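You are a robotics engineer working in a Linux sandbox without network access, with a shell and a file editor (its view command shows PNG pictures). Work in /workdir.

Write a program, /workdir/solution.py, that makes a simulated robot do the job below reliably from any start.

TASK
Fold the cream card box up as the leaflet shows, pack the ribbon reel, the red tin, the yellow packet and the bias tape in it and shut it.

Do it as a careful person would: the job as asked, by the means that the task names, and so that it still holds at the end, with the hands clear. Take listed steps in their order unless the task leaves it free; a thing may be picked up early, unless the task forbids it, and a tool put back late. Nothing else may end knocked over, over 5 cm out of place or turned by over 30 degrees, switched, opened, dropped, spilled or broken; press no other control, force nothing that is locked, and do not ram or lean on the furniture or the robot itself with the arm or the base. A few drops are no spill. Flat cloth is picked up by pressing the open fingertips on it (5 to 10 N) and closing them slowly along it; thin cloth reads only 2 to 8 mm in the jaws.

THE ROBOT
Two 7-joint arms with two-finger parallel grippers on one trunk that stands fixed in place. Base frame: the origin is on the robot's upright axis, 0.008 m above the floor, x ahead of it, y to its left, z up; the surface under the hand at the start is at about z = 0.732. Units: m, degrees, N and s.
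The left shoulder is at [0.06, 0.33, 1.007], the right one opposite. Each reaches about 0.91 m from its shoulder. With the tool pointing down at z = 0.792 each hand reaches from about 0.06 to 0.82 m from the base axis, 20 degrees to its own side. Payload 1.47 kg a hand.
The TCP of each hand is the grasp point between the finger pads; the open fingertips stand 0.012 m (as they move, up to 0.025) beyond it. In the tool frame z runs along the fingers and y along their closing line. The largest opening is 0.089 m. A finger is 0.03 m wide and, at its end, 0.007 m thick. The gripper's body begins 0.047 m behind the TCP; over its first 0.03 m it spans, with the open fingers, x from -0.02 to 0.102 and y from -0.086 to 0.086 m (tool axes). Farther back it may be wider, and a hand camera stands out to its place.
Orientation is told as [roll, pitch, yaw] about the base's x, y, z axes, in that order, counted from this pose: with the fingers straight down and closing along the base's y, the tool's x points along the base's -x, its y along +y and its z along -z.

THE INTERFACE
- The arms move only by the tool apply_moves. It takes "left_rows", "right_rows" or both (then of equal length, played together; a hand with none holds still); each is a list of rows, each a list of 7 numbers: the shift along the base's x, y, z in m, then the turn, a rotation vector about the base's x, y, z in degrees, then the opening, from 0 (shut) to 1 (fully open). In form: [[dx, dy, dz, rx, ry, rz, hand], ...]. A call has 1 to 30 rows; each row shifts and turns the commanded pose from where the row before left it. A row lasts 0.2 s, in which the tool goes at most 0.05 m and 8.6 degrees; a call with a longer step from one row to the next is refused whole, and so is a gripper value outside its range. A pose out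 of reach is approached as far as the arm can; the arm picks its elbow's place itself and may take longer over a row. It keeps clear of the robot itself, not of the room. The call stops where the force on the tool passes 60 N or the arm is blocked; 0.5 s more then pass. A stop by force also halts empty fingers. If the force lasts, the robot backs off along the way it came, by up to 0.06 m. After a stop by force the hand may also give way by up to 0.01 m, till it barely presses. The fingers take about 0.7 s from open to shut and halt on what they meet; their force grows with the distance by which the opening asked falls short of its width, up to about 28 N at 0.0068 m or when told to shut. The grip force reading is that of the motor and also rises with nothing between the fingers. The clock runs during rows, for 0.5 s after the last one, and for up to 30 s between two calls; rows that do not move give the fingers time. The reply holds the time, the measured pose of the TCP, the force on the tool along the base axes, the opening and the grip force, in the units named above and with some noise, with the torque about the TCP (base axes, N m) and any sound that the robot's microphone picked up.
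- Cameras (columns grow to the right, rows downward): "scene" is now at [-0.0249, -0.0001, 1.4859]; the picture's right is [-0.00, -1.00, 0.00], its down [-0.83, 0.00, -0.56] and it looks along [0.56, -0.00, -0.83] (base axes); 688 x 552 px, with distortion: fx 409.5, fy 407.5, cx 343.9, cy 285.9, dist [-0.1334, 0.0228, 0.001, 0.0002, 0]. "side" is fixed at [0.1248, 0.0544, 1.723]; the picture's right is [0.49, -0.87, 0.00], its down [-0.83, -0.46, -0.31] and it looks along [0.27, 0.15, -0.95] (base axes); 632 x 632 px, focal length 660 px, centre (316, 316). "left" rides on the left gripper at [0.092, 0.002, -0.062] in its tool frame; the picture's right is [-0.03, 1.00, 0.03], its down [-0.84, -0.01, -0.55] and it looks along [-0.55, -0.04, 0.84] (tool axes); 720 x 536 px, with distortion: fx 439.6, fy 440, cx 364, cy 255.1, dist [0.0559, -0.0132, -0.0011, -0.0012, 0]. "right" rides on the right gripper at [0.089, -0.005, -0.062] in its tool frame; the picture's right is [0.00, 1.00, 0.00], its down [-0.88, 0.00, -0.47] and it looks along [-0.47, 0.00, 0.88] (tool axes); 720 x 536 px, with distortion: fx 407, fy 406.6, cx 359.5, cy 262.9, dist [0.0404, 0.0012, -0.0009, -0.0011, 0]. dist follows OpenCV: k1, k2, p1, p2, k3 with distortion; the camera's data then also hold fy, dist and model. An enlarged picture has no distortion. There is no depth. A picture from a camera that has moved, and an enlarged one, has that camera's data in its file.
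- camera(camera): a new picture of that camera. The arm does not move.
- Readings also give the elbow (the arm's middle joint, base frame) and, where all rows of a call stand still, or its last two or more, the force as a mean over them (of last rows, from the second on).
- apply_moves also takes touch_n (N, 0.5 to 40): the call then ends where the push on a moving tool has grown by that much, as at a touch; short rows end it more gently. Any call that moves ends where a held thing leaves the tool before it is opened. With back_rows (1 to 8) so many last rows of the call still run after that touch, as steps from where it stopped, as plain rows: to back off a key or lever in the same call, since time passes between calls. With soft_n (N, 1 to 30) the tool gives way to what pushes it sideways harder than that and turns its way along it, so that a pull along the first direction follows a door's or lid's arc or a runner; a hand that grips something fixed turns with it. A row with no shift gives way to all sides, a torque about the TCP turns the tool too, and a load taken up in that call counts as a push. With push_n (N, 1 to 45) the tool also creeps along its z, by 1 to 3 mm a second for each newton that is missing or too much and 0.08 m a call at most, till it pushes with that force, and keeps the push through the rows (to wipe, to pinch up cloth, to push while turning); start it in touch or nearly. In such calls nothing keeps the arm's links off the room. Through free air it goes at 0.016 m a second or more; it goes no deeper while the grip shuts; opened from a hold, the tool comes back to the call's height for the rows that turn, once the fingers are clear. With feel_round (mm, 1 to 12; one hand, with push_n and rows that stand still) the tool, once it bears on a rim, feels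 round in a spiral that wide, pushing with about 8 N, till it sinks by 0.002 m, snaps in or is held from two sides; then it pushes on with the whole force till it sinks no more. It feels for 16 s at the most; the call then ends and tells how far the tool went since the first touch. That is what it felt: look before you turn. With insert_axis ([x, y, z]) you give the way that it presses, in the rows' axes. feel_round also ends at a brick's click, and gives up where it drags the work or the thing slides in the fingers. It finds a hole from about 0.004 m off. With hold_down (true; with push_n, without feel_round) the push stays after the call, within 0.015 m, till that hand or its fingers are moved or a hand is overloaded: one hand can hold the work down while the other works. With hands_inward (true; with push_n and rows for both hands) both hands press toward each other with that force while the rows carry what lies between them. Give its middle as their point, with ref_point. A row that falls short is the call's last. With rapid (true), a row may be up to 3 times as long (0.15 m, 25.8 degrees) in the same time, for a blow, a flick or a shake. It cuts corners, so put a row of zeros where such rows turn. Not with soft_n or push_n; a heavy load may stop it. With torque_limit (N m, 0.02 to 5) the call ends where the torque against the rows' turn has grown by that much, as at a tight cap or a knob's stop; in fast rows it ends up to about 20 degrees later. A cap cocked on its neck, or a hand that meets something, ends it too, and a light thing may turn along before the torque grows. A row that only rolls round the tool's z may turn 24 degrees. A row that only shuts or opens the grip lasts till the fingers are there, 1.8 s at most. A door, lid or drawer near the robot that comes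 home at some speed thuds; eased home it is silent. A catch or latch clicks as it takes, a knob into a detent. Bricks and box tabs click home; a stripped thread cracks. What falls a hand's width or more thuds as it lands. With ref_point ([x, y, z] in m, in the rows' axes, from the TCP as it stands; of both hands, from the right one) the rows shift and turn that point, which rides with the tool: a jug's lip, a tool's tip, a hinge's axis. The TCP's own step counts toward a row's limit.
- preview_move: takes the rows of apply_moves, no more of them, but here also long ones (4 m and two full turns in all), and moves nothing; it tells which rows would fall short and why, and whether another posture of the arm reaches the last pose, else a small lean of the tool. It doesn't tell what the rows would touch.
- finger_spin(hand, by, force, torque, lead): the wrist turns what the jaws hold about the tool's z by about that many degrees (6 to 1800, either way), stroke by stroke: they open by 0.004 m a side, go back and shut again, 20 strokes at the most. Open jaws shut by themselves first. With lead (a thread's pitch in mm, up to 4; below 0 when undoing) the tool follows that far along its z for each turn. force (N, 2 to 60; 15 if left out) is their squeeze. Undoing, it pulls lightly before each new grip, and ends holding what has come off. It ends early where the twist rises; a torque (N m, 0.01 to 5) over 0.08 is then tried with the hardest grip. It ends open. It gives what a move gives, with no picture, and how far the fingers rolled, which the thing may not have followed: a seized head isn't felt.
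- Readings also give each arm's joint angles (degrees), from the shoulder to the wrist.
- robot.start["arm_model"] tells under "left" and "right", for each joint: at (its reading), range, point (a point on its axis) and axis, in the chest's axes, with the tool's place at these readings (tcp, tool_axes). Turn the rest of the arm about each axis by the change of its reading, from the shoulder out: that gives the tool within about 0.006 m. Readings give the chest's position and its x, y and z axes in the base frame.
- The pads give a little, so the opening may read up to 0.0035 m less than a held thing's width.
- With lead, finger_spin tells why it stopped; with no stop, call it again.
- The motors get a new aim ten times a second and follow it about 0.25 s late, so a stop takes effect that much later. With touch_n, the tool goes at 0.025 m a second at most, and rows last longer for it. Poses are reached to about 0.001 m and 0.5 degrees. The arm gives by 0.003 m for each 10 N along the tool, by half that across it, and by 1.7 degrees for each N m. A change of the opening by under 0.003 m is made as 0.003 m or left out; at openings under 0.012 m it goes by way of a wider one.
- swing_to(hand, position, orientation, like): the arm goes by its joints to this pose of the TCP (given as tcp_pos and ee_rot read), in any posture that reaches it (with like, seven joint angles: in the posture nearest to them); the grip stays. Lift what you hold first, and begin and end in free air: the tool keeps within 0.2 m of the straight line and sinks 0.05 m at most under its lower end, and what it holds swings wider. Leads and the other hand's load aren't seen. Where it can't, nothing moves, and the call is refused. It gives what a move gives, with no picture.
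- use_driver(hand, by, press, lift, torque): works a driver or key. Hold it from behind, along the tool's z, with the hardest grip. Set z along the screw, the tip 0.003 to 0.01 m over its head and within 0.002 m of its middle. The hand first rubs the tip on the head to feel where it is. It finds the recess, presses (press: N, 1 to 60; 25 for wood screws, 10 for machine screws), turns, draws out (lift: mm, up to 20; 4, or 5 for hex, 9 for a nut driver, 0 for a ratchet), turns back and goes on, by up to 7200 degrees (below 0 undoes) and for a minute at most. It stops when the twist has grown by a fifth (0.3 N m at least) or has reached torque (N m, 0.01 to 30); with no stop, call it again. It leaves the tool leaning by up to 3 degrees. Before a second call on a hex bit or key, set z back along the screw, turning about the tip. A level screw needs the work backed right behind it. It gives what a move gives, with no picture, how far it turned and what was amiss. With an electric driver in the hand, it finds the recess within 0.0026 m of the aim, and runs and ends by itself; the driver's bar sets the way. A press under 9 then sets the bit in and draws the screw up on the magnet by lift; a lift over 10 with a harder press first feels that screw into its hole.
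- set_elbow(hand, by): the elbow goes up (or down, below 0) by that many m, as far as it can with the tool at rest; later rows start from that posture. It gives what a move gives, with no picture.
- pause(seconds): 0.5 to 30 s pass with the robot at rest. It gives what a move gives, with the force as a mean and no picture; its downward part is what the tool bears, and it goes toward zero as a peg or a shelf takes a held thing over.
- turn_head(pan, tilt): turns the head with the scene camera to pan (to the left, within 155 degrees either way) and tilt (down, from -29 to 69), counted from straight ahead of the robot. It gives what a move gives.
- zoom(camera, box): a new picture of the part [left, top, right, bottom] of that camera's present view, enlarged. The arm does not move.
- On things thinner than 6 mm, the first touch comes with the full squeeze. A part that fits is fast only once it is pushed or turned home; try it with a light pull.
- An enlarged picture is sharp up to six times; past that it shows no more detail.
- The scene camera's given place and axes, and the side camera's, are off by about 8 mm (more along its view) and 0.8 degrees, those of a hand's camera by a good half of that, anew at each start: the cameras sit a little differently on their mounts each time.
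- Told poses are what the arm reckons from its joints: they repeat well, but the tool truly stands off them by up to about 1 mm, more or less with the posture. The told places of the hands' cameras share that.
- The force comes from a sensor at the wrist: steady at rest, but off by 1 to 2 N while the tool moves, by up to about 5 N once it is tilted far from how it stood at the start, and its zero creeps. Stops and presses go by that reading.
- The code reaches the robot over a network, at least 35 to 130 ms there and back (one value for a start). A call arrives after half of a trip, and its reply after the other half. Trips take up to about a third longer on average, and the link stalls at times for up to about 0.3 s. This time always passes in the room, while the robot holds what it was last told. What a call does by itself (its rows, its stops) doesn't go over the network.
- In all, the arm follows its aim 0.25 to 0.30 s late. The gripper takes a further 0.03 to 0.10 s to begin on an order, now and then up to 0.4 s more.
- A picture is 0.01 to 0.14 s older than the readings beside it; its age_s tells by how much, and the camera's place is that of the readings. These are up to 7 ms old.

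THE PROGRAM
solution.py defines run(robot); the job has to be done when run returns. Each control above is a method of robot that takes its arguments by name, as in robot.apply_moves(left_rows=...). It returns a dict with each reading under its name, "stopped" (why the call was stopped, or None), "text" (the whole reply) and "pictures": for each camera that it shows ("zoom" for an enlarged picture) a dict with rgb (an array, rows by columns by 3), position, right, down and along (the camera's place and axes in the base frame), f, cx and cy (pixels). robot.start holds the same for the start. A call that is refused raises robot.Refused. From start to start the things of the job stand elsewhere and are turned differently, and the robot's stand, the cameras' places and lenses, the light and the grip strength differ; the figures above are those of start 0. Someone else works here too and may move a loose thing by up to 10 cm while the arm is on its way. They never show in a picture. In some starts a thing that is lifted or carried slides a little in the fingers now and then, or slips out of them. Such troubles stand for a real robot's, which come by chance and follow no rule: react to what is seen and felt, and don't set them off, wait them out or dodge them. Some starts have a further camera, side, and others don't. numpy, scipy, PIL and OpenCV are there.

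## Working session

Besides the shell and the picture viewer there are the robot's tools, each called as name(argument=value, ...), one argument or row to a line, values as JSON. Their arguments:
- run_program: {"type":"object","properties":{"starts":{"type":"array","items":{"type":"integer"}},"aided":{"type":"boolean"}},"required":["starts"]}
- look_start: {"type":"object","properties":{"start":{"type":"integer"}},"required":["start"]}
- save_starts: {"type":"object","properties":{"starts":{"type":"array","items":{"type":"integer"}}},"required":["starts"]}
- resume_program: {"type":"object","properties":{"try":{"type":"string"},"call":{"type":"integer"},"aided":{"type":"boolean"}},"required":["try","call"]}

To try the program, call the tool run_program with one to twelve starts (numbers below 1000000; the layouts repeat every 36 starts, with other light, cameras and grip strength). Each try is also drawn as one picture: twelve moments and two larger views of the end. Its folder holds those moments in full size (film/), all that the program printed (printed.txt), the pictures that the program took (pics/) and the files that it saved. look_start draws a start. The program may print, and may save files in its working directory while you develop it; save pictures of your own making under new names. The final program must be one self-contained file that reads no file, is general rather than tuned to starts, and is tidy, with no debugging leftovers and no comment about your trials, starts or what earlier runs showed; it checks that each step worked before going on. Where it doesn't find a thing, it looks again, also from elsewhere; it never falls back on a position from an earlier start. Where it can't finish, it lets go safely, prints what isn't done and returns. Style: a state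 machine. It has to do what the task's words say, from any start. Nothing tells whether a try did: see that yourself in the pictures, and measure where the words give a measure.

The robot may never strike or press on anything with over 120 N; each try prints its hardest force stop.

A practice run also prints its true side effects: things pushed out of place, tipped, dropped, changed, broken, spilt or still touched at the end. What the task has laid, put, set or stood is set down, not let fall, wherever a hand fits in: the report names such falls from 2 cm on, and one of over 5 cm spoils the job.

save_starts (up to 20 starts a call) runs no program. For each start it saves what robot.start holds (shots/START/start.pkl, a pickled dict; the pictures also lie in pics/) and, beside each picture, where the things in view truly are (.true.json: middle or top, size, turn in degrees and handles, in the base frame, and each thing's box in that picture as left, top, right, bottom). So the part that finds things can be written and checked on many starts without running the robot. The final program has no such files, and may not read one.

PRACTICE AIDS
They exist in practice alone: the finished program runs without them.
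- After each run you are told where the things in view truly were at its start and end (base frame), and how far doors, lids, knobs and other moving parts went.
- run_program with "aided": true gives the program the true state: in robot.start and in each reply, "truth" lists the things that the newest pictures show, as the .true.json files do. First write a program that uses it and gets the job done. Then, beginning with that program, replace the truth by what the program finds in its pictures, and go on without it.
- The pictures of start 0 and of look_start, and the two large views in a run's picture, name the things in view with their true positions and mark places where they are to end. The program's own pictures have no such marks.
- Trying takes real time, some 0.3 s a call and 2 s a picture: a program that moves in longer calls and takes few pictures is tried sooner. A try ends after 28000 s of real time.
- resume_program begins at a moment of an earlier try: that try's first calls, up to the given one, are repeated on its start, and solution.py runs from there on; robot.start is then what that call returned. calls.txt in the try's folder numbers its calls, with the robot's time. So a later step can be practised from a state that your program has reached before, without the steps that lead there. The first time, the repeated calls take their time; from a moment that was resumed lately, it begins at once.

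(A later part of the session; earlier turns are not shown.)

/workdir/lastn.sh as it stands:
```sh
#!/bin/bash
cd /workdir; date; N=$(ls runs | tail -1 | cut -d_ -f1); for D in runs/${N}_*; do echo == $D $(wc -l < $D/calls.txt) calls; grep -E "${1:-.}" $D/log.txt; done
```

run_program(
  starts=[22,12,28,5,23,29,8,2],
  aided=true,
)

```text
start 22: the program ran to its end; ended at 32 s after 14 calls; force stops 0; side effects: none; picture: runs/045_start22/film.png
truly, at the start (base frame, m): cream card box middle [0.445, 0.124, 0.734], turned -7.0 degrees; ribbon reel middle [0.332, -0.173, 0.742], turned -69.0 degrees; cream card box inside top [0.445, 0.126, 0.736], turned -7.0 degrees; red tin middle [0.593, -0.119, 0.741], turned 35.0 degrees; yellow packet middle [0.392, -0.145, 0.741], turned -53.0 degrees; bias tape middle [0.491, -0.148, 0.741], turned -74.0 degrees; cream card box back wall middle [0.457, 0.231, 0.734], turned to -0.0 degrees (shut 90.0, open 0.0); cream card box left side middle [0.332, 0.137, 0.734], turned to -0.0 degrees (shut 90.0, open 0.0); cream card box left back ear middle [0.345, 0.244, 0.734], turned to 0.0 degrees (shut 90.0, open 0.0); cream card box right side middle [0.557, 0.111, 0.734], turned to -0.0 degrees (shut 90.0, open 0.0); cream card box front wall middle [0.432, 0.016, 0.734], turned to -0.0 degrees (shut 90.0, open 0.0); cream card box right back ear middle [0.569, 0.218, 0.734], turned to 0.0 degrees (shut 90.0, open 0.0); cream card box wall top middle [0.429, -0.013, 0.734], turned to -0.0 degrees (shut 90.0, open 0.0); cream card box left front ear middle [0.32, 0.03, 0.734], turned to -0.0 degrees (shut 90.0, open 0.0); cream card box lid middle [0.469, 0.334, 0.734], turned to 0.0 degrees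 (shut 90.0, open 0.0); cream card box right front ear middle [0.545, 0.004, 0.734], turned to -0.0 degrees (shut 90.0, open 0.0)
truly, at the end (base frame, m): cream card box middle [0.437, 0.118, 0.734], turned -8.0 degrees; ribbon reel middle [0.332, -0.173, 0.742], turned -69.0 degrees; cream card box inside top [0.437, 0.12, 0.736], turned -8.0 degrees; red tin middle [0.593, -0.119, 0.741], turned 35.0 degrees; yellow packet middle [0.392, -0.145, 0.741], turned -53.0 degrees; bias tape middle [0.491, -0.148, 0.741], turned -74.0 degrees; cream card box front wall middle [0.422, 0.011, 0.734], turned to 0.0 degrees (shut 90.0, open 0.0); cream card box wall top middle [0.418, -0.019, 0.734], turned to 0.0 degrees (shut 90.0, open 0.0); cream card box right side middle [0.549, 0.103, 0.734], turned to 0.0 degrees (shut 90.0, open 0.0); cream card box right front ear middle [0.534, -0.004, 0.734], turned to 0.0 degrees (shut 90.0, open 0.0); cream card box left side middle [0.325, 0.133, 0.734], turned to 0.0 degrees (shut 90.0, open 0.0); cream card box inner wall middle [0.414, -0.048, 0.734], turned to -0.0 degrees (shut 90.0, open 0.0); cream card box left front ear middle [0.31, 0.027, 0.734], turned to 0.0 degrees (shut 90.0, open 0.0); cream card box back wall middle [0.451, 0.225, 0.734], turned to 0.0 degrees (shut 90.0, open 0.0); cream card box right back ear middle [0.563, 0.209, 0.734], turned to 0.0 degrees (shut 90.0, open 0.0); cream card box left back ear middle [0.339, 0.24, 0.734], turned to 0.0 degrees (shut 90.0, open 0.0)
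truly, parts that move: cream card box back wall turns from 90 (shut) to 0 (open) degrees: -0 at the start, -0 to -0 on the way, 0 at the end; cream card box left side turns from 90 (shut) to 0 (open) degrees: -0 at the start, -0 to -0 on the way, 0 at the end; cream card box left back ear turns from 90 (shut) to 0 (open) degrees: 0 at the start, 0 to 0 on the way, 0 at the end; cream card box right side turns from 90 (shut) to 0 (open) degrees: -0 at the start, -0 to -0 on the way, 0 at the end; cream card box front wall turns from 90 (shut) to 0 (open) degrees: -0 at the start, -0 to -0 on the way, 0 at the end; cream card box right back ear turns from 90 (shut) to 0 (open) degrees: 0 at the start, 0 to 0 on the way, 0 at the end; cream card box wall top turns from 90 (shut) to 0 (open) degrees: -0 at the start, -0 to -0 on the way, 0 at the end; cream card box left front ear turns from 90 (shut) to 0 (open) degrees: -0 at the start, -0 to -0 on the way, 0 at the end

start 12: the program ran to its end; ended at 29 s after 14 calls; force stops 0; side effects: none; picture: runs/045_start12/film.png
truly, at the start (base frame, m): cream card box middle [0.416, 0.115, 0.733], turned -1.0 degrees; ribbon reel middle [0.551, -0.164, 0.741], turned -68.0 degrees; cream card box inside top [0.416, 0.117, 0.734], turned -1.0 degrees; red tin middle [0.431, -0.237, 0.74], turned -45.0 degrees; yellow packet middle [0.578, -0.232, 0.74], turned -11.0 degrees; bias tape middle [0.377, -0.128, 0.74], turned 127.0 degrees; cream card box left side middle [0.303, 0.118, 0.733], turned to -0.0 degrees (shut 90.0, open 0.0); cream card box front wall middle [0.414, 0.007, 0.733], turned to -0.0 degrees (shut 90.0, open 0.0); cream card box left front ear middle [0.301, 0.01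, 0.733], turned to -0.0 degrees (shut 90.0, open 0.0); cream card box wall top middle [0.413, -0.023, 0.733], turned to -0.0 degrees (shut 90.0, open 0.0); cream card box back wall middle [0.418, 0.224, 0.733], turned to -0.0 degrees (shut 90.0, open 0.0); cream card box left back ear middle [0.305, 0.225, 0.733], turned to 0.0 degrees (shut 90.0, open 0.0); cream card box right side middle [0.529, 0.113, 0.733], turned to -0.0 degrees (shut 90.0, open 0.0); cream card box inner wall middle [0.413, -0.052, 0.733], turned to -0.0 degrees (shut 90.0, open 0.0); cream card box right front ear middle [0.527, 0.006, 0.733], turned to -0.0 degrees (shut 90.0, open 0.0); cream card box right back ear middle [0.531, 0.221, 0.733], turned to 0.0 degrees (shut 90.0, open 0.0)
truly, at the end (base frame, m): cream card box middle [0.417, 0.129, 0.733], turned 0.0 degrees; ribbon reel middle [0.551, -0.164, 0.741], turned -68.0 degrees; cream card box inside top [0.417, 0.131, 0.734], turned 0.0 degrees; red tin middle [0.431, -0.237, 0.74], turned -45.0 degrees; yellow packet middle [0.578, -0.232, 0.74], turned -11.0 degrees; bias tape middle [0.377, -0.128, 0.74], turned 127.0 degrees; cream card box front wall middle [0.417, 0.021, 0.733], turned to 0.0 degrees (shut 90.0, open 0.0); cream card box wall top middle [0.417, -0.009, 0.733], turned to -0.0 degrees (shut 90.0, open 0.0); cream card box inner wall middle [0.417, -0.038, 0.733], turned to -0.0 degrees (shut 90.0, open 0.0); cream card box left front ear middle [0.304, 0.022, 0.733], turned to 0.0 degrees (shut 90.0, open 0.0); cream card box left side middle [0.304, 0.129, 0.733], turned to 0.0 degrees (shut 90.0, open 0.0); cream card box right front ear middle [0.53, 0.022, 0.733], turned to 0.0 degrees (shut 90.0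, open 0.0); cream card box right side middle [0.53, 0.129, 0.733], turned to 0.0 degrees (shut 90.0, open 0.0); cream card box back wall middle [0.417, 0.238, 0.733], turned to -0.0 degrees (shut 90.0, open 0.0); cream card box left back ear middle [0.304, 0.237, 0.733], turned to 0.0 degrees (shut 90.0, open 0.0); cream card box right back ear middle [0.53, 0.237, 0.733], turned to 0.0 degrees (shut 90.0, open 0.0)
truly, parts that move: cream card box left side turns from 90 (shut) to 0 (open) degrees: -0 at the start, -0 to -0 on the way, 0 at the end; cream card box front wall turns from 90 (shut) to 0 (open) degrees: -0 at the start, -0 to -0 on the way, 0 at the end; cream card box left front ear turns from 90 (shut) to 0 (open) degrees: -0 at the start, -0 to -0 on the way, 0 at the end; cream card box wall top turns from 90 (shut) to 0 (open) degrees: -0 at the start, -0 to -0 on the way, -0 at the end; cream card box back wall turns from 90 (shut) to 0 (open) degrees: -0 at the start, -0 to -0 on the way, -0 at the end; cream card box left back ear turns from 90 (shut) to 0 (open) degrees: 0 at the start, 0 to 0 on the way, 0 at the end; cream card box right side turns from 90 (shut) to 0 (open) degrees: -0 at the start, -0 to -0 on the way, 0 at the end; cream card box inner wall turns from 90 (shut) to 0 (open) degrees: -0 at the start, -0 to -0 on the way, -0 at the end

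start 28: the program ran to its end; ended at 30 s after 14 calls; force stops 0; side effects: none; picture: runs/045_start28/film.png
truly, at the start (base frame, m): cream card box middle [0.602, 0.214, 0.739], turned -11.0 degrees; ribbon reel middle [0.366, -0.017, 0.748], turned -81.0 degrees; cream card box inside top [0.602, 0.216, 0.74], turned -11.0 degrees; red tin middle [0.468, -0.032, 0.746], turned -63.0 degrees; yellow packet middle [0.649, -0.203, 0.746], turned -12.0 degrees; bias tape middle [0.519, -0.153, 0.747], turned -174.0 degrees; cream card box left front ear middle [0.47, 0.13, 0.739], turned to -0.0 degrees (shut 90.0, open 0.0); cream card box left side middle [0.491, 0.236, 0.739], turned to -0.0 degrees (shut 90.0, open 0.0); cream card box front wall middle [0.581, 0.108, 0.739], turned to -0.0 degrees (shut 90.0, open 0.0); cream card box wall top middle [0.576, 0.079, 0.739], turned to -0.0 degrees (shut 90.0, open 0.0); cream card box inner wall middle [0.57, 0.05, 0.739], turned to -0.0 degrees (shut 90.0, open 0.0); cream card box left back ear middle [0.511, 0.341, 0.739], turned to 0.0 degrees (shut 90.0, open 0.0); cream card box back wall middle [0.622, 0.321, 0.739], turned to -0.0 degrees (shut 90.0, open 0.0); cream card box right front ear middle [0.692, 0.087, 0.739], turned to -0.0 degrees (shut 90.0, open 0.0); cream card box right side middle [0.713, 0.193, 0.739], turned to -0.0 degrees (shut 90.0, open 0.0); cream card box left lid wing middle [0.542, 0.445, 0.739], turned to 0.0 degrees (shut 90.0, open 0.0)
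truly, at the end (base frame, m): cream card box middle [0.6, 0.232, 0.739], turned -6.0 degrees; ribbon reel middle [0.366, -0.017, 0.748], turned -81.0 degrees; cream card box inside top [0.601, 0.234, 0.741], turned -6.0 degrees; red tin middle [0.468, -0.032, 0.746], turned -63.0 degrees; yellow packet middle [0.649, -0.203, 0.746], turned -12.0 degrees; bias tape middle [0.519, -0.153, 0.747], turned -174.0 degrees; cream card box front wall middle [0.59, 0.124, 0.739], turned to 0.0 degrees (shut 90.0, open 0.0); cream card box wall top middle [0.587, 0.094, 0.739], turned to -0.0 degrees (shut 90.0, open 0.0); cream card box inner wall middle [0.584, 0.065, 0.739], turned to -0.0 degrees (shut 90.0, open 0.0); cream card box left front ear middle [0.477, 0.136, 0.739], turned to 0.0 degrees (shut 90.0, open 0.0); cream card box right front ear middle [0.702, 0.114, 0.739], turned to 0.0 degrees (shut 90.0, open 0.0); cream card box left side middle [0.488, 0.243, 0.739], turned to 0.0 degrees (shut 90.0, open 0.0); cream card box right side middle [0.713, 0.221, 0.739], turned to 0.0 degrees (shut 90.0, open 0.0); cream card box back wall middle [0.611, 0.34, 0.739], turned to -0.0 degrees (shut 90.0, open 0.0); cream card box left back ear middle [0.498, 0.35, 0.739], turned to 0.0 degrees (shut 90.0, open 0.0); cream card box right back ear middle [0.723, 0.328, 0.739], turned to 0.0 degrees (shut 90.0, open 0.0)
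truly, parts that move: cream card box left front ear turns from 90 (shut) to 0 (open) degrees: -0 at the start, -0 to -0 on the way, 0 at the end; cream card box left side turns from 90 (shut) to 0 (open) degrees: -0 at the start, -0 to -0 on the way, 0 at the end; cream card box front wall turns from 90 (shut) to 0 (open) degrees: -0 at the start, -0 to -0 on the way, 0 at the end; cream card box wall top turns from 90 (shut) to 0 (open) degrees: -0 at the start, -0 to -0 on the way, -0 at the end; cream card box inner wall turns from 90 (shut) to 0 (open) degrees: -0 at the start, -0 to -0 on the way, -0 at the end; cream card box left back ear turns from 90 (shut) to 0 (open) degrees: 0 at the start, 0 to 0 on the way, 0 at the end; cream card box back wall turns from 90 (shut) to 0 (open) degrees: -0 at the start, -0 to -0 on the way, -0 at the end; cream card box right front ear turns from 90 (shut) to 0 (open) degrees: -0 at the start, -0 to -0 on the way, 0 at the end

start 5: the program ran to its end; ended at 31 s after 14 calls; force stops 0; side effects: none; picture: runs/045_start5/film.png
truly, at the start (base frame, m): cream card box middle [0.464, 0.263, 0.748], turned -12.0 degrees; ribbon reel middle [0.316, -0.017, 0.757], turned 151.0 degrees; cream card box inside top [0.464, 0.264, 0.75], turned -12.0 degrees; red tin middle [0.324, -0.182, 0.755], turned 160.0 degrees; yellow packet middle [0.594, -0.064, 0.755], turned -143.0 degrees; bias tape middle [0.481, -0.071, 0.756], turned 122.0 degrees; cream card box left side middle [0.353, 0.287, 0.748], turned to -0.0 degrees (shut 90.0, open 0.0); cream card box left front ear middle [0.331, 0.182, 0.748], turned to -0.0 degrees (shut 90.0, open 0.0); cream card box front wall middle [0.441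, 0.157, 0.748], turned to -0.0 degrees (shut 90.0, open 0.0); cream card box wall top middle [0.435, 0.128, 0.748], turned to -0.0 degrees (shut 90.0, open 0.0); cream card box inner wall middle [0.428, 0.099, 0.748], turned to -0.0 degrees (shut 90.0, open 0.0); cream card box left back ear middle [0.376, 0.392, 0.748], turned to 0.0 degrees (shut 90.0, open 0.0); cream card box back wall middle [0.487, 0.369, 0.748], turned to -0.0 degrees (shut 90.0, open 0.0); cream card box right side middle [0.574, 0.239, 0.748], turned to -0.0 degrees (shut 90.0, open 0.0); cream card box right front ear middle [0.552, 0.134, 0.748], turned to -0.0 degrees (shut 90.0, open 0.0); cream card box right back ear middle [0.597, 0.344, 0.748], turned to 0.0 degrees (shut 90.0, open 0.0)
truly, at the end (base frame, m): cream card box middle [0.47, 0.28, 0.748], turned -10.0 degrees; ribbon reel middle [0.316, -0.017, 0.757], turned 151.0 degrees; cream card box inside top [0.471, 0.281, 0.75], turned -10.0 degrees; red tin middle [0.324, -0.182, 0.755], turned 160.0 degrees; yellow packet middle [0.594, -0.064, 0.755], turned -143.0 degrees; bias tape middle [0.481, -0.071, 0.756], turned 122.0 degrees; cream card box front wall middle [0.451, 0.173, 0.748], turned to 0.0 degrees (shut 90.0, open 0.0); cream card box wall top middle [0.445, 0.144, 0.748], turned to 0.0 degrees (shut 90.0, open 0.0); cream card box inner wall middle [0.44, 0.115, 0.748], turned to 0.0 degrees (shut 90.0, open 0.0); cream card box left front ear middle [0.34, 0.194, 0.748], turned to 0.0 degrees (shut 90.0, open 0.0); cream card box left side middle [0.359, 0.3, 0.748], turned to 0.0 degrees (shut 90.0, open 0.0); cream card box right front ear middle [0.562, 0.153, 0.748], turned to 0.0 degrees (shut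 90.0, open 0.0); cream card box right side middle [0.582, 0.259, 0.748], turned to 0.0 degrees (shut 90.0, open 0.0); cream card box back wall middle [0.49, 0.386, 0.748], turned to -0.0 degrees (shut 90.0, open 0.0); cream card box left back ear middle [0.379, 0.406, 0.748], turned to 0.0 degrees (shut 90.0, open 0.0); cream card box right back ear middle [0.601, 0.365, 0.748], turned to 0.0 degrees (shut 90.0, open 0.0)
truly, parts that move: cream card box left side turns from 90 (shut) to 0 (open) degrees: -0 at the start, -0 to -0 on the way, 0 at the end; cream card box left front ear turns from 90 (shut) to 0 (open) degrees: -0 at the start, -0 to -0 on the way, 0 at the end; cream card box front wall turns from 90 (shut) to 0 (open) degrees: -0 at the start, -0 to -0 on the way, 0 at the end; cream card box wall top turns from 90 (shut) to 0 (open) degrees: -0 at the start, -0 to -0 on the way, 0 at the end; cream card box inner wall turns from 90 (shut) to 0 (open) degrees: -0 at the start, -0 to -0 on the way, 0 at the end; cream card box left back ear turns from 90 (shut) to 0 (open) degrees: 0 at the start, 0 to 0 on the way, 0 at the end; cream card box back wall turns from 90 (shut) to 0 (open) degrees: -0 at the start, -0 to -0 on the way, -0 at the end; cream card box right side turns from 90 (shut) to 0 (open) degrees: -0 at the start, -0 to -0 on the way, 0 at the end

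start 23: the program ran to its end; ended at 30 s after 14 calls; force stops 0; side effects: none; picture: runs/045_start23/film.png
truly, at the start (base frame, m): cream card box middle [0.485, 0.16, 0.75], turned -13.0 degrees; ribbon reel middle [0.304, -0.022, 0.758], turned 5.0 degrees; cream card box inside top [0.485, 0.162, 0.752], turned -13.0 degrees; red tin middle [0.402, -0.086, 0.758], turned -107.0 degrees; yellow packet middle [0.536, -0.078, 0.757], turned 168.0 degrees; bias tape middle [0.442, -0.169, 0.758], turned 171.0 degrees; cream card box left side middle [0.375, 0.186, 0.75], turned to -0.0 degrees (shut 90.0, open 0.0); cream card box front wall middle [0.46, 0.055, 0.75], turned to -0.0 degrees (shut 90.0, open 0.0); cream card box left front ear middle [0.35, 0.081, 0.75], turned to -0.0 degrees (shut 90.0, open 0.0); cream card box wall top middle [0.453, 0.026, 0.75], turned to -0.0 degrees (shut 90.0, open 0.0); cream card box back wall middle [0.51, 0.265, 0.75], turned to -0.0 degrees (shut 90.0, open 0.0); cream card box left back ear middle [0.4, 0.291, 0.75], turned to 0.0 degrees (shut 90.0, open 0.0); cream card box inner wall middle [0.446, -0.003, 0.75], turned to -0.0 degrees (shut 90.0, open 0.0); cream card box right side middle [0.595, 0.134, 0.75], turned to -0.0 degrees (shut 90.0, open 0.0); cream card box right front ear middle [0.57, 0.029, 0.75], turned to -0.0 degrees (shut 90.0, open 0.0); cream card box right back ear middle [0.62, 0.239, 0.75], turned to 0.0 degrees (shut 90.0, open 0.0)
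truly, at the end (base frame, m): cream card box middle [0.489, 0.176, 0.75], turned -13.0 degrees; ribbon reel middle [0.304, -0.022, 0.758], turned 5.0 degrees; cream card box inside top [0.489, 0.177, 0.752], turned -13.0 degrees; red tin middle [0.402, -0.086, 0.758], turned -107.0 degrees; yellow packet middle [0.536, -0.078, 0.757], turned 168.0 degrees; bias tape middle [0.442, -0.169, 0.758], turned 171.0 degrees; cream card box front wall middle [0.465, 0.07, 0.75], turned to 0.0 degrees (shut 90.0, open 0.0); cream card box wall top middle [0.458, 0.041, 0.75], turned to -0.0 degrees (shut 90.0, open 0.0); cream card box inner wall middle [0.451, 0.012, 0.75], turned to -0.0 degrees (shut 90.0, open 0.0); cream card box left front ear middle [0.355, 0.096, 0.75], turned to 0.0 degrees (shut 90.0, open 0.0); cream card box right front ear middle [0.575, 0.046, 0.75], turned to 0.0 degrees (shut 90.0, open 0.0); cream card box left side middle [0.379, 0.201, 0.75], turned to 0.0 degrees (shut 90.0, open 0.0); cream card box right side middle [0.599, 0.15, 0.75], turned to 0.0 degrees (shut 90.0, open 0.0); cream card box back wall middle [0.513, 0.281, 0.75], turned to -0.0 degrees (shut 90.0, open 0.0); cream card box left back ear middle [0.403, 0.306, 0.75], turned to 0.0 degrees (shut 90.0, open 0.0); cream card box right back ear middle [0.623, 0.255, 0.75], turned to 0.0 degrees (shut 90.0, open 0.0)
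truly, parts that move: cream card box left side turns from 90 (shut) to 0 (open) degrees: -0 at the start, -0 to -0 on the way, 0 at the end; cream card box front wall turns from 90 (shut) to 0 (open) degrees: -0 at the start, -0 to -0 on the way, 0 at the end; cream card box left front ear turns from 90 (shut) to 0 (open) degrees: -0 at the start, -0 to -0 on the way, 0 at the end; cream card box wall top turns from 90 (shut) to 0 (open) degrees: -0 at the start, -0 to -0 on the way, -0 at the end; cream card box back wall turns from 90 (shut) to 0 (open) degrees: -0 at the start, -0 to -0 on the way, -0 at the end; cream card box left back ear turns from 90 (shut) to 0 (open) degrees: 0 at the start, 0 to 0 on the way, 0 at the end; cream card box inner wall turns from 90 (shut) to 0 (open) degrees: -0 at the start, -0 to -0 on the way, -0 at the end; cream card box right side turns from 90 (shut) to 0 (open) degrees: -0 at the start, -0 to -0 on the way, 0 at the end

start 29: the program ran to its end; ended at 29 s after 14 calls; force stops 0; side effects: none; picture: runs/045_start29/film.png
truly, at the start (base frame, m): cream card box middle [0.409, 0.264, 0.746], turned -11.0 degrees; ribbon reel middle [0.372, -0.101, 0.754], turned -133.0 degrees; cream card box inside top [0.409, 0.266, 0.748], turned -11.0 degrees; red tin middle [0.337, 0.011, 0.753], turned -45.0 degrees; yellow packet middle [0.539, -0.013, 0.753], turned 15.0 degrees; bias tape middle [0.529, -0.127, 0.754], turned -68.0 degrees; cream card box front wall middle [0.389, 0.157, 0.746], turned to -0.0 degrees (shut 90.0, open 0.0); cream card box wall top middle [0.383, 0.128, 0.746], turned to -0.0 degrees (shut 90.0, open 0.0); cream card box right front ear middle [0.5,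 0.137, 0.746], turned to -0.0 degrees (shut 90.0, open 0.0); cream card box inner wall middle [0.378, 0.099, 0.746], turned to -0.0 degrees (shut 90.0, open 0.0); cream card box right side middle [0.52, 0.243, 0.746], turned to -0.0 degrees (shut 90.0, open 0.0); cream card box left front ear middle [0.278, 0.179, 0.746], turned to -0.0 degrees (shut 90.0, open 0.0); cream card box left side middle [0.298, 0.285, 0.746], turned to -0.0 degrees (shut 90.0, open 0.0); cream card box back wall middle [0.429, 0.37, 0.746], turned to -0.0 degrees (shut 90.0, open 0.0); cream card box right back ear middle [0.54, 0.349, 0.746], turned to 0.0 degrees (shut 90.0, open 0.0); cream card box left back ear middle [0.318, 0.39, 0.746], turned to 0.0 degrees (shut 90.0, open 0.0)
truly, at the end (base frame, m): cream card box middle [0.407, 0.269, 0.746], turned -12.0 degrees; ribbon reel middle [0.372, -0.101, 0.754], turned -133.0 degrees; cream card box inside top [0.408, 0.271, 0.748], turned -12.0 degrees; red tin middle [0.337, 0.011, 0.753], turned -45.0 degrees; yellow packet middle [0.539, -0.013, 0.753], turned 15.0 degrees; bias tape middle [0.529, -0.127, 0.754], turned -68.0 degrees; cream card box front wall middle [0.386, 0.163, 0.746], turned to 0.0 degrees (shut 90.0, open 0.0); cream card box wall top middle [0.38, 0.134, 0.746], turned to 0.0 degrees (shut 90.0, open 0.0); cream card box inner wall middle [0.374, 0.105, 0.746], turned to 0.0 degrees (shut 90.0, open 0.0); cream card box right side middle [0.518, 0.247, 0.746], turned to 0.0 degrees (shut 90.0, open 0.0); cream card box left side middle [0.297, 0.292, 0.746], turned to 0.0 degrees (shut 90.0, open 0.0); cream card box right front ear middle [0.496, 0.141, 0.746], turned to 0.2 degrees (shut 90.0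, open 0.0); cream card box left front ear middle [0.275, 0.187, 0.746], turned to 0.0 degrees (shut 90.0, open 0.0); cream card box back wall middle [0.429, 0.376, 0.746], turned to 0.0 degrees (shut 90.0, open 0.0); cream card box right back ear middle [0.54, 0.352, 0.746], turned to 0.0 degrees (shut 90.0, open 0.0); cream card box left back ear middle [0.318, 0.398, 0.746], turned to 0.0 degrees (shut 90.0, open 0.0)
truly, parts that move: cream card box front wall turns from 90 (shut) to 0 (open) degrees: -0 at the start, -0 to -0 on the way, 0 at the end; cream card box wall top turns from 90 (shut) to 0 (open) degrees: -0 at the start, -0 to -0 on the way, 0 at the end; cream card box right front ear turns from 90 (shut) to 0 (open) degrees: -0 at the start, -0 to 0.2 on the way, 0.2 at the end; cream card box inner wall turns from 90 (shut) to 0 (open) degrees: -0 at the start, -0 to -0 on the way, 0 at the end; cream card box right side turns from 90 (shut) to 0 (open) degrees: -0 at the start, -0 to -0 on the way, 0 at the end; cream card box left front ear turns from 90 (shut) to 0 (open) degrees: -0 at the start, -0 to -0 on the way, 0 at the end; cream card box left side turns from 90 (shut) to 0 (open) degrees: -0 at the start, -0 to -0 on the way, 0 at the end; cream card box back wall turns from 90 (shut) to 0 (open) degrees: -0 at the start, -0 to -0 on the way, 0 at the end

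start 8: the program ran to its end; ended at 28 s after 14 calls; force stops 0; side effects: none; picture: runs/045_start8/film.png
truly, at the start (base frame, m): cream card box middle [0.396, 0.174, 0.74], turned 20.0 degrees; ribbon reel middle [0.407, -0.15, 0.749], turned -112.0 degrees; cream card box inside top [0.395, 0.176, 0.742], turned 20.0 degrees; red tin middle [0.336, -0.099, 0.748], turned -46.0 degrees; yellow packet middle [0.502, -0.064, 0.747], turned 27.0 degrees; bias tape middle [0.26, -0.172, 0.747], turned -15.0 degrees; cream card box back wall middle [0.359, 0.276, 0.74], turned to -0.0 degrees (shut 90.0, open 0.0); cream card box right side middle [0.502, 0.213, 0.74], turned to -0.0 degrees (shut 90.0, open 0.0); cream card box inner wall middle [0.453, 0.016, 0.74], turned to -0.0 degrees (shut 90.0, open 0.0); cream card box right back ear middle [0.465, 0.314, 0.74], turned to 0.0 degrees (shut 90.0, open 0.0); cream card box front wall middle [0.433, 0.072, 0.74], turned to -0.0 degrees (shut 90.0, open 0.0); cream card box left side middle [0.289, 0.136, 0.74], turned to -0.0 degrees (shut 90.0, open 0.0); cream card box wall top middle [0.443, 0.044, 0.74], turned to -0.0 degrees (shut 90.0, open 0.0); cream card box right front ear middle [0.539, 0.111, 0.74], turned to -0.0 degrees (shut 90.0, open 0.0); cream card box left back ear middle [0.253, 0.237, 0.74], turned to 0.0 degrees (shut 90.0, open 0.0); cream card box lid middle [0.324, 0.373, 0.74], turned to 0.0 degrees (shut 90.0, open 0.0)
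truly, at the end (base frame, m): cream card box middle [0.394, 0.184, 0.74], turned 20.0 degrees; ribbon reel middle [0.407, -0.15, 0.749], turned -112.0 degrees; cream card box inside top [0.394, 0.186, 0.742], turned 20.0 degrees; red tin middle [0.336, -0.099, 0.748], turned -46.0 degrees; yellow packet middle [0.502, -0.064, 0.747], turned 27.0 degrees; bias tape middle [0.26, -0.172, 0.747], turned -15.0 degrees; cream card box front wall middle [0.431, 0.082, 0.74], turned to 0.0 degrees (shut 90.0, open 0.0); cream card box wall top middle [0.441, 0.054, 0.74], turned to -0.0 degrees (shut 90.0, open 0.0); cream card box inner wall middle [0.451, 0.027, 0.74], turned to -0.0 degrees (shut 90.0, open 0.0); cream card box left front ear middle [0.324, 0.045, 0.74], turned to 0.0 degrees (shut 90.0, open 0.0); cream card box left side middle [0.288, 0.146, 0.74], turned to 0.0 degrees (shut 90.0, open 0.0); cream card box right front ear middle [0.537, 0.121, 0.74], turned to 0.0 degrees (shut 90.0, open 0.0); cream card box right side middle [0.501, 0.223, 0.74], turned to 0.0 degrees (shut 90.0, open 0.0); cream card box back wall middle [0.357, 0.286, 0.74], turned to -0.0 degrees (shut 90.0, open 0.0); cream card box left back ear middle [0.251, 0.247, 0.74], turned to 0.0 degrees (shut 90.0, open 0.0); cream card box right back ear middle [0.464, 0.324, 0.74], turned to 0.0 degrees (shut 90.0, open 0.0)
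truly, parts that move: cream card box back wall turns from 90 (shut) to 0 (open) degrees: -0 at the start, -0 to -0 on the way, -0 at the end; cream card box right side turns from 90 (shut) to 0 (open) degrees: -0 at the start, -0 to -0 on the way, 0 at the end; cream card box inner wall turns from 90 (shut) to 0 (open) degrees: -0 at the start, -0 to -0 on the way, -0 at the end; cream card box right back ear turns from 90 (shut) to 0 (open) degrees: 0 at the start, 0 to 0 on the way, 0 at the end; cream card box front wall turns from 90 (shut) to 0 (open) degrees: -0 at the start, -0 to -0 on the way, 0 at the end; cream card box left side turns from 90 (shut) to 0 (open) degrees: -0 at the start, -0 to -0 on the way, 0 at the end; cream card box wall top turns from 90 (shut) to 0 (open) degrees: -0 at the start, -0 to -0 on the way, -0 at the end; cream card box right front ear turns from 90 (shut) to 0 (open) degrees: -0 at the start, -0 to -0 on the way, 0 at the end

start 2: the program ran to its end; ended at 29 s after 14 calls; force stops 0; side effects: none; picture: runs/045_start2/film.png
truly, at the start (base frame, m): cream card box middle [0.477, 0.15, 0.741], turned -21.0 degrees; ribbon reel middle [0.411, -0.101, 0.75], turned -56.0 degrees; cream card box inside top [0.478, 0.152, 0.743], turned -21.0 degrees; red tin middle [0.637, -0.136, 0.749], turned -115.0 degrees; yellow packet middle [0.664, -0.063, 0.748], turned -173.0 degrees; bias tape middle [0.553, -0.077, 0.749], turned -84.0 degrees; cream card box left side middle [0.371, 0.19, 0.741], turned to -0.0 degrees (shut 90.0, open 0.0); cream card box front wall middle [0.439, 0.049, 0.741], turned to -0.0 degrees (shut 90.0, open 0.0); cream card box left front ear middle [0.333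, 0.09, 0.741], turned to -0.0 degrees (shut 90.0, open 0.0); cream card box wall top middle [0.428, 0.021, 0.741], turned to -0.0 degrees (shut 90.0, open 0.0); cream card box back wall middle [0.515, 0.251, 0.741], turned to -0.0 degrees (shut 90.0, open 0.0); cream card box right side middle [0.583, 0.11, 0.741], turned to -0.0 degrees (shut 90.0, open 0.0); cream card box left back ear middle [0.409, 0.291, 0.741], turned to 0.0 degrees (shut 90.0, open 0.0); cream card box inner wall middle [0.418, -0.007, 0.741], turned to -0.0 degrees (shut 90.0, open 0.0); cream card box right front ear middle [0.545, 0.009, 0.741], turned to -0.0 degrees (shut 90.0, open 0.0); cream card box right back ear middle [0.621, 0.211, 0.741], turned to 0.0 degrees (shut 90.0, open 0.0)
truly, at the end (base frame, m): cream card box middle [0.481, 0.163, 0.741], turned -20.0 degrees; ribbon reel middle [0.411, -0.101, 0.75], turned -56.0 degrees; cream card box inside top [0.481, 0.165, 0.743], turned -20.0 degrees; red tin middle [0.637, -0.136, 0.749], turned -115.0 degrees; yellow packet middle [0.664, -0.063, 0.748], turned -173.0 degrees; bias tape middle [0.553, -0.077, 0.749], turned -84.0 degrees; cream card box front wall middle [0.444, 0.061, 0.741], turned to 0.0 degrees (shut 90.0, open 0.0); cream card box wall top middle [0.434, 0.033, 0.741], turned to -0.0 degrees (shut 90.0, open 0.0); cream card box inner wall middle [0.424, 0.006, 0.741], turned to -0.0 degrees (shut 90.0, open 0.0); cream card box left front ear middle [0.338, 0.1, 0.741], turned to 0.0 degrees (shut 90.0, open 0.0); cream card box right front ear middle [0.551, 0.024, 0.741], turned to 0.0 degrees (shut 90.0, open 0.0); cream card box left side middle [0.374, 0.201, 0.741], turned to 0.0 degrees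 (shut 90.0, open 0.0); cream card box right side middle [0.587, 0.125, 0.741], turned to 0.0 degrees (shut 90.0, open 0.0); cream card box back wall middle [0.517, 0.265, 0.741], turned to 0.0 degrees (shut 90.0, open 0.0); cream card box left back ear middle [0.41, 0.303, 0.741], turned to 0.0 degrees (shut 90.0, open 0.0); cream card box right back ear middle [0.623, 0.227, 0.741], turned to 0.0 degrees (shut 90.0, open 0.0)
truly, parts that move: cream card box left side turns from 90 (shut) to 0 (open) degrees: -0 at the start, -0 to -0 on the way, 0 at the end; cream card box front wall turns from 90 (shut) to 0 (open) degrees: -0 at the start, -0 to -0 on the way, 0 at the end; cream card box left front ear turns from 90 (shut) to 0 (open) degrees: -0 at the start, -0 to -0 on the way, 0 at the end; cream card box wall top turns from 90 (shut) to 0 (open) degrees: -0 at the start, -0 to -0 on the way, -0 at the end; cream card box back wall turns from 90 (shut) to 0 (open) degrees: -0 at the start, -0 to -0 on the way, 0 at the end; cream card box right side turns from 90 (shut) to 0 (open) degrees: -0 at the start, -0 to -0 on the way, 0 at the end; cream card box left back ear turns from 90 (shut) to 0 (open) degrees: 0 at the start, 0 to 0 on the way, 0 at the end; cream card box inner wall turns from 90 (shut) to 0 (open) degrees: -0 at the start, -0 to -0 on the way, -0 at the end
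```

```bash
cd /workdir && ./lastn.sh | cut -c1-120
```

```text
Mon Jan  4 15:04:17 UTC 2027
== runs/045_start12 14 calls
on [ -0.9 -67.4 2.1] F[-1.22 -1.36 10.38] box [1. 1. 2.] -1 0
to [ -0.8 -77.7 3.1] F[-0.53 3.13 9.3 ] box [ 2. -8. 2.] -1 0
to [-18.7 -80.3 2.6] F[ 2.69 -0.46 8.47] box [-11. -11. 2.] -1 0
  TEXT stopped in row 7 (right hand): the held thing left the tool; the commanded pose is now the measured one
to [ -3.9 -79.9 3.4] F[-4.02 -0.39 12.04] box [ -2. -10. 2.] -1 0
to [ -2.5 -77.7 2.6] F[-1.92 1.87 11.69] box [ -2. -10. 2.] 0 0
to [ -0.1 -51.3 1.5] F[ 0.18 -3.65 9.96] box [ 1. 14. 2.] 0 0
  TEXT stopped in row 1 (right hand): the held thing left the tool; the commanded pose is now the measured one
end
== runs/045_start2 14 calls
on [ -0.7 -69.2 2. ] F[-0.1 -2.65 10.15] box [0. 0. 1.] -21 0
to [ -1.6 -77.4 2.4] F[0.13 3.79 8.52] box [-0. -8. 1.] -21 0
to [-16.7 -79.9 2. ] F[ 3.82 -0.04 7.82] box [-10. -9. 1.] -21 0
to [ -5.4 -79.2 2. ] F[-4.13 0.47 9.82] box [-5. -8. 1.] -21 0
to [ -2.8 -78.2 2.2] F[-1.67 2.48 8.75] box [-4. -9. 1.] -20 0
to [ -0.5 -52.4 1.1] F[ 0.21 -3.8 8.18] box [-1. 14. 1.] -20 0
  TEXT stopped in row 1 (right hand): the held thing left the tool; the commanded pose is now the measured one
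end
== runs/045_start22 14 calls
on [ -2.2 -68.3 2.7] F[-1.16 -1.72 8.36] box [0. 0. 1.] -7 0
  TEXT stopped in row 4 (right hand): the held thing left the tool; the commanded pose is now the measured one
to [ -2.3 -78.6 0.3] F[-0.01 0.1 0.6 ] box [ 0. -3. 1.] -7 0
to [-20.2 -82. 0.1] F[ 2.18 -0.98 5.79] box [-7. -7. 1.] -8 0
  TEXT stopped in row 7 (right hand): the held thing left the tool; the commanded pose is now the measured one
to [ -5.6 -82.5 0.2] F[-4.51 -2.9 8.97]
to [ -3.7 -78.5 0.3] F[-1.73 1.54 8.35] box [-8. -7. 1.] -8 0
to [ -1.4 -52.8 -1.1] F[ 0.57 -4.26 7.16] box [-7. -7. 1.] -8 0
  TEXT stopped in row 1 (right hand): the held thing left the tool; the commanded pose is now the measured one
end
== runs/045_start23 14 calls
on [ -0.3 -69.2 1.8] F[-0.81 -2.21 9.68] box [0. 0. 1.] -13 0
to [ -1.9 -76.8 3.2] F[-0.85 4.3 9.38] box [-1. -6. 1.] -13 0
  TEXT stopped in row 5 (right hand): the held thing left the tool; the commanded pose is now the measured one
to [-13.7 -81.3 3.5] F[0.73 0.37 1.3 ] box [-7. -9. 1.] -13 0
to [ -6.7 -79.6 1.4] F[-6.09 -1.53 12.29] box [-5. -8. 1.] -13 0
to [ -3.6 -79.3 0.9] F[-2.3 0.31 9.48] box [-4. -8. 1.] -13 0
to [ -1.2 -53.6 -0.4] F[-0.69 -5.13 9.53] box [ 1. 16. 1.] -13 0
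  TEXT stopped in row 1 (right hand): the held thing left the tool; the commanded pose is now the measured one
end box [ 0. 16. 1.] -13 0
== runs/045_start28 14 calls
on [ -0.6 -68.2 2.8] F[-0.48 0.04 9.69] box [1. 1. 2.] -11 0
to [ -0.3 -79.7 2.7] F[-0.75 0.76 10.17] box [ 2. -10. 2.] -11 0
to [-19. -80.5 2.5] F[ 0.71 -0.67 9.3 ] box [-16. -11. 2.] -11 0
to [ -1.1 -80. 2.4] F[-1.77 -0.25 9.57] box [ 1. -10. 2.] -11 0
to [ -0.2 -80.9 2.6] F[-0.56 -0.52 8.96] box [ -5. -12. 2.] -6 0
to [ -0.4 -51.3 2.2] F[-0.35 -1.79 9.08] box [-4. 17. 2.] -6 0
  TEXT stopped in row 1 (right hand): the held thing left the tool; the commanded pose is now the measured one
end box [-5. 17. 2.] -6 0
== runs/045_start29 14 calls
on [ -0.4 -69.3 1.4] F[-0.25 -2.36 9.65] box [0. 0. 1.] -11 0
  TEXT stopped in row 4 (right hand): the held thing left the tool; the commanded pose is now the measured one
to [ -1.6 -78.7 0.3] F[0.12 0.43 1.1 ] box [ 0. -1. 1.] -11 0
to [-17. -81.2 0.1] F[5.31 1.62 6.42] box [-7. -4. 1.] -12 0
to [ -9.4 -81. -0.6] F[-6.83 -0.6 8.51]
to [ -5.3 -78.9 0.1] F[-2.77 3.56 7.54] box [-7. -5. 1.] -11 0
to [ -2.2 -53.2 -1.3] F[-0.41 -3.45 7.89] box [-3. 5. 1.] -12 0
  TEXT stopped in row 1 (right hand): the held thing left the tool; the commanded pose is now the measured one
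end
== runs/045_start5 14 calls
on [ -0.9 -69.3 2.4] F[-0.69 -3.32 10.71] box [0. 0. 1.] -12 0
  TEXT stopped in row 4 (right hand): the held thing left the tool; the commanded pose is now the measured one
to [ 0.1 -81.6 1.2] F[ 0.32 -0.55 2.3 ] box [ 1. -5. 1.] -12 0
to [-16.6 -81.3 0.5] F[ 5. -0.49 7.78] box [-7. -5. 1.] -12 0
to [ -8.5 -79.6 -0.1] F[-5.98 -2.2 10.9 ] box [-4. -4. 1.] -12 0
to [ -4.7 -78.8 0.9] F[-2.67 2.71 8.31] box [-4. -5. 1.] -10 0
to [ -2.4 -53.1 -0.3] F[-1.1 -6.09 9.43] box [ 3. 17. 1.] -10 0
  TEXT stopped in row 1 (right hand): the held thing left the tool; the commanded pose is now the measured one
end box [ 2. 18. 1.] -10 0
== runs/045_start8 14 calls
on [ -1.5 -68.6 2.1] F[-1.35 -0.85 9.58] box [0. 0. 1.] 20 0
to [ -1.9 -76.4 2.2] F[-0.53 4.9 9.42] box [ 0. -8. 1.] 20 0
  TEXT stopped in row 6 (right hand): the held thing left the tool; the commanded pose is now the measured one
to [-17.7 -81.3 2.8] F[2.79 0.33 7.14] box [ -9. -11. 1.] 19 0
to [ -5.7 -79. 1.5] F[-6.12 -1.21 12.68] box [-3. -8. 1.] 19 0
  TEXT stopped in row 6 (right hand): the held thing left the tool; the commanded pose is now the measured one
to [ -5.2 -76.4 2.7] F[-3.4 3.24 11.21] box [ -2. -10. 1.] 20 0
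to [ -0.6 -53.6 1.6] F[-1.62 -5.55 10.9 ] box [1. 9. 1.] 20 0
  TEXT stopped in row 1 (right hand): the held thing left the tool; the commanded pose is now the measured one
end box [ 2. 10. 1.] 20 0
```

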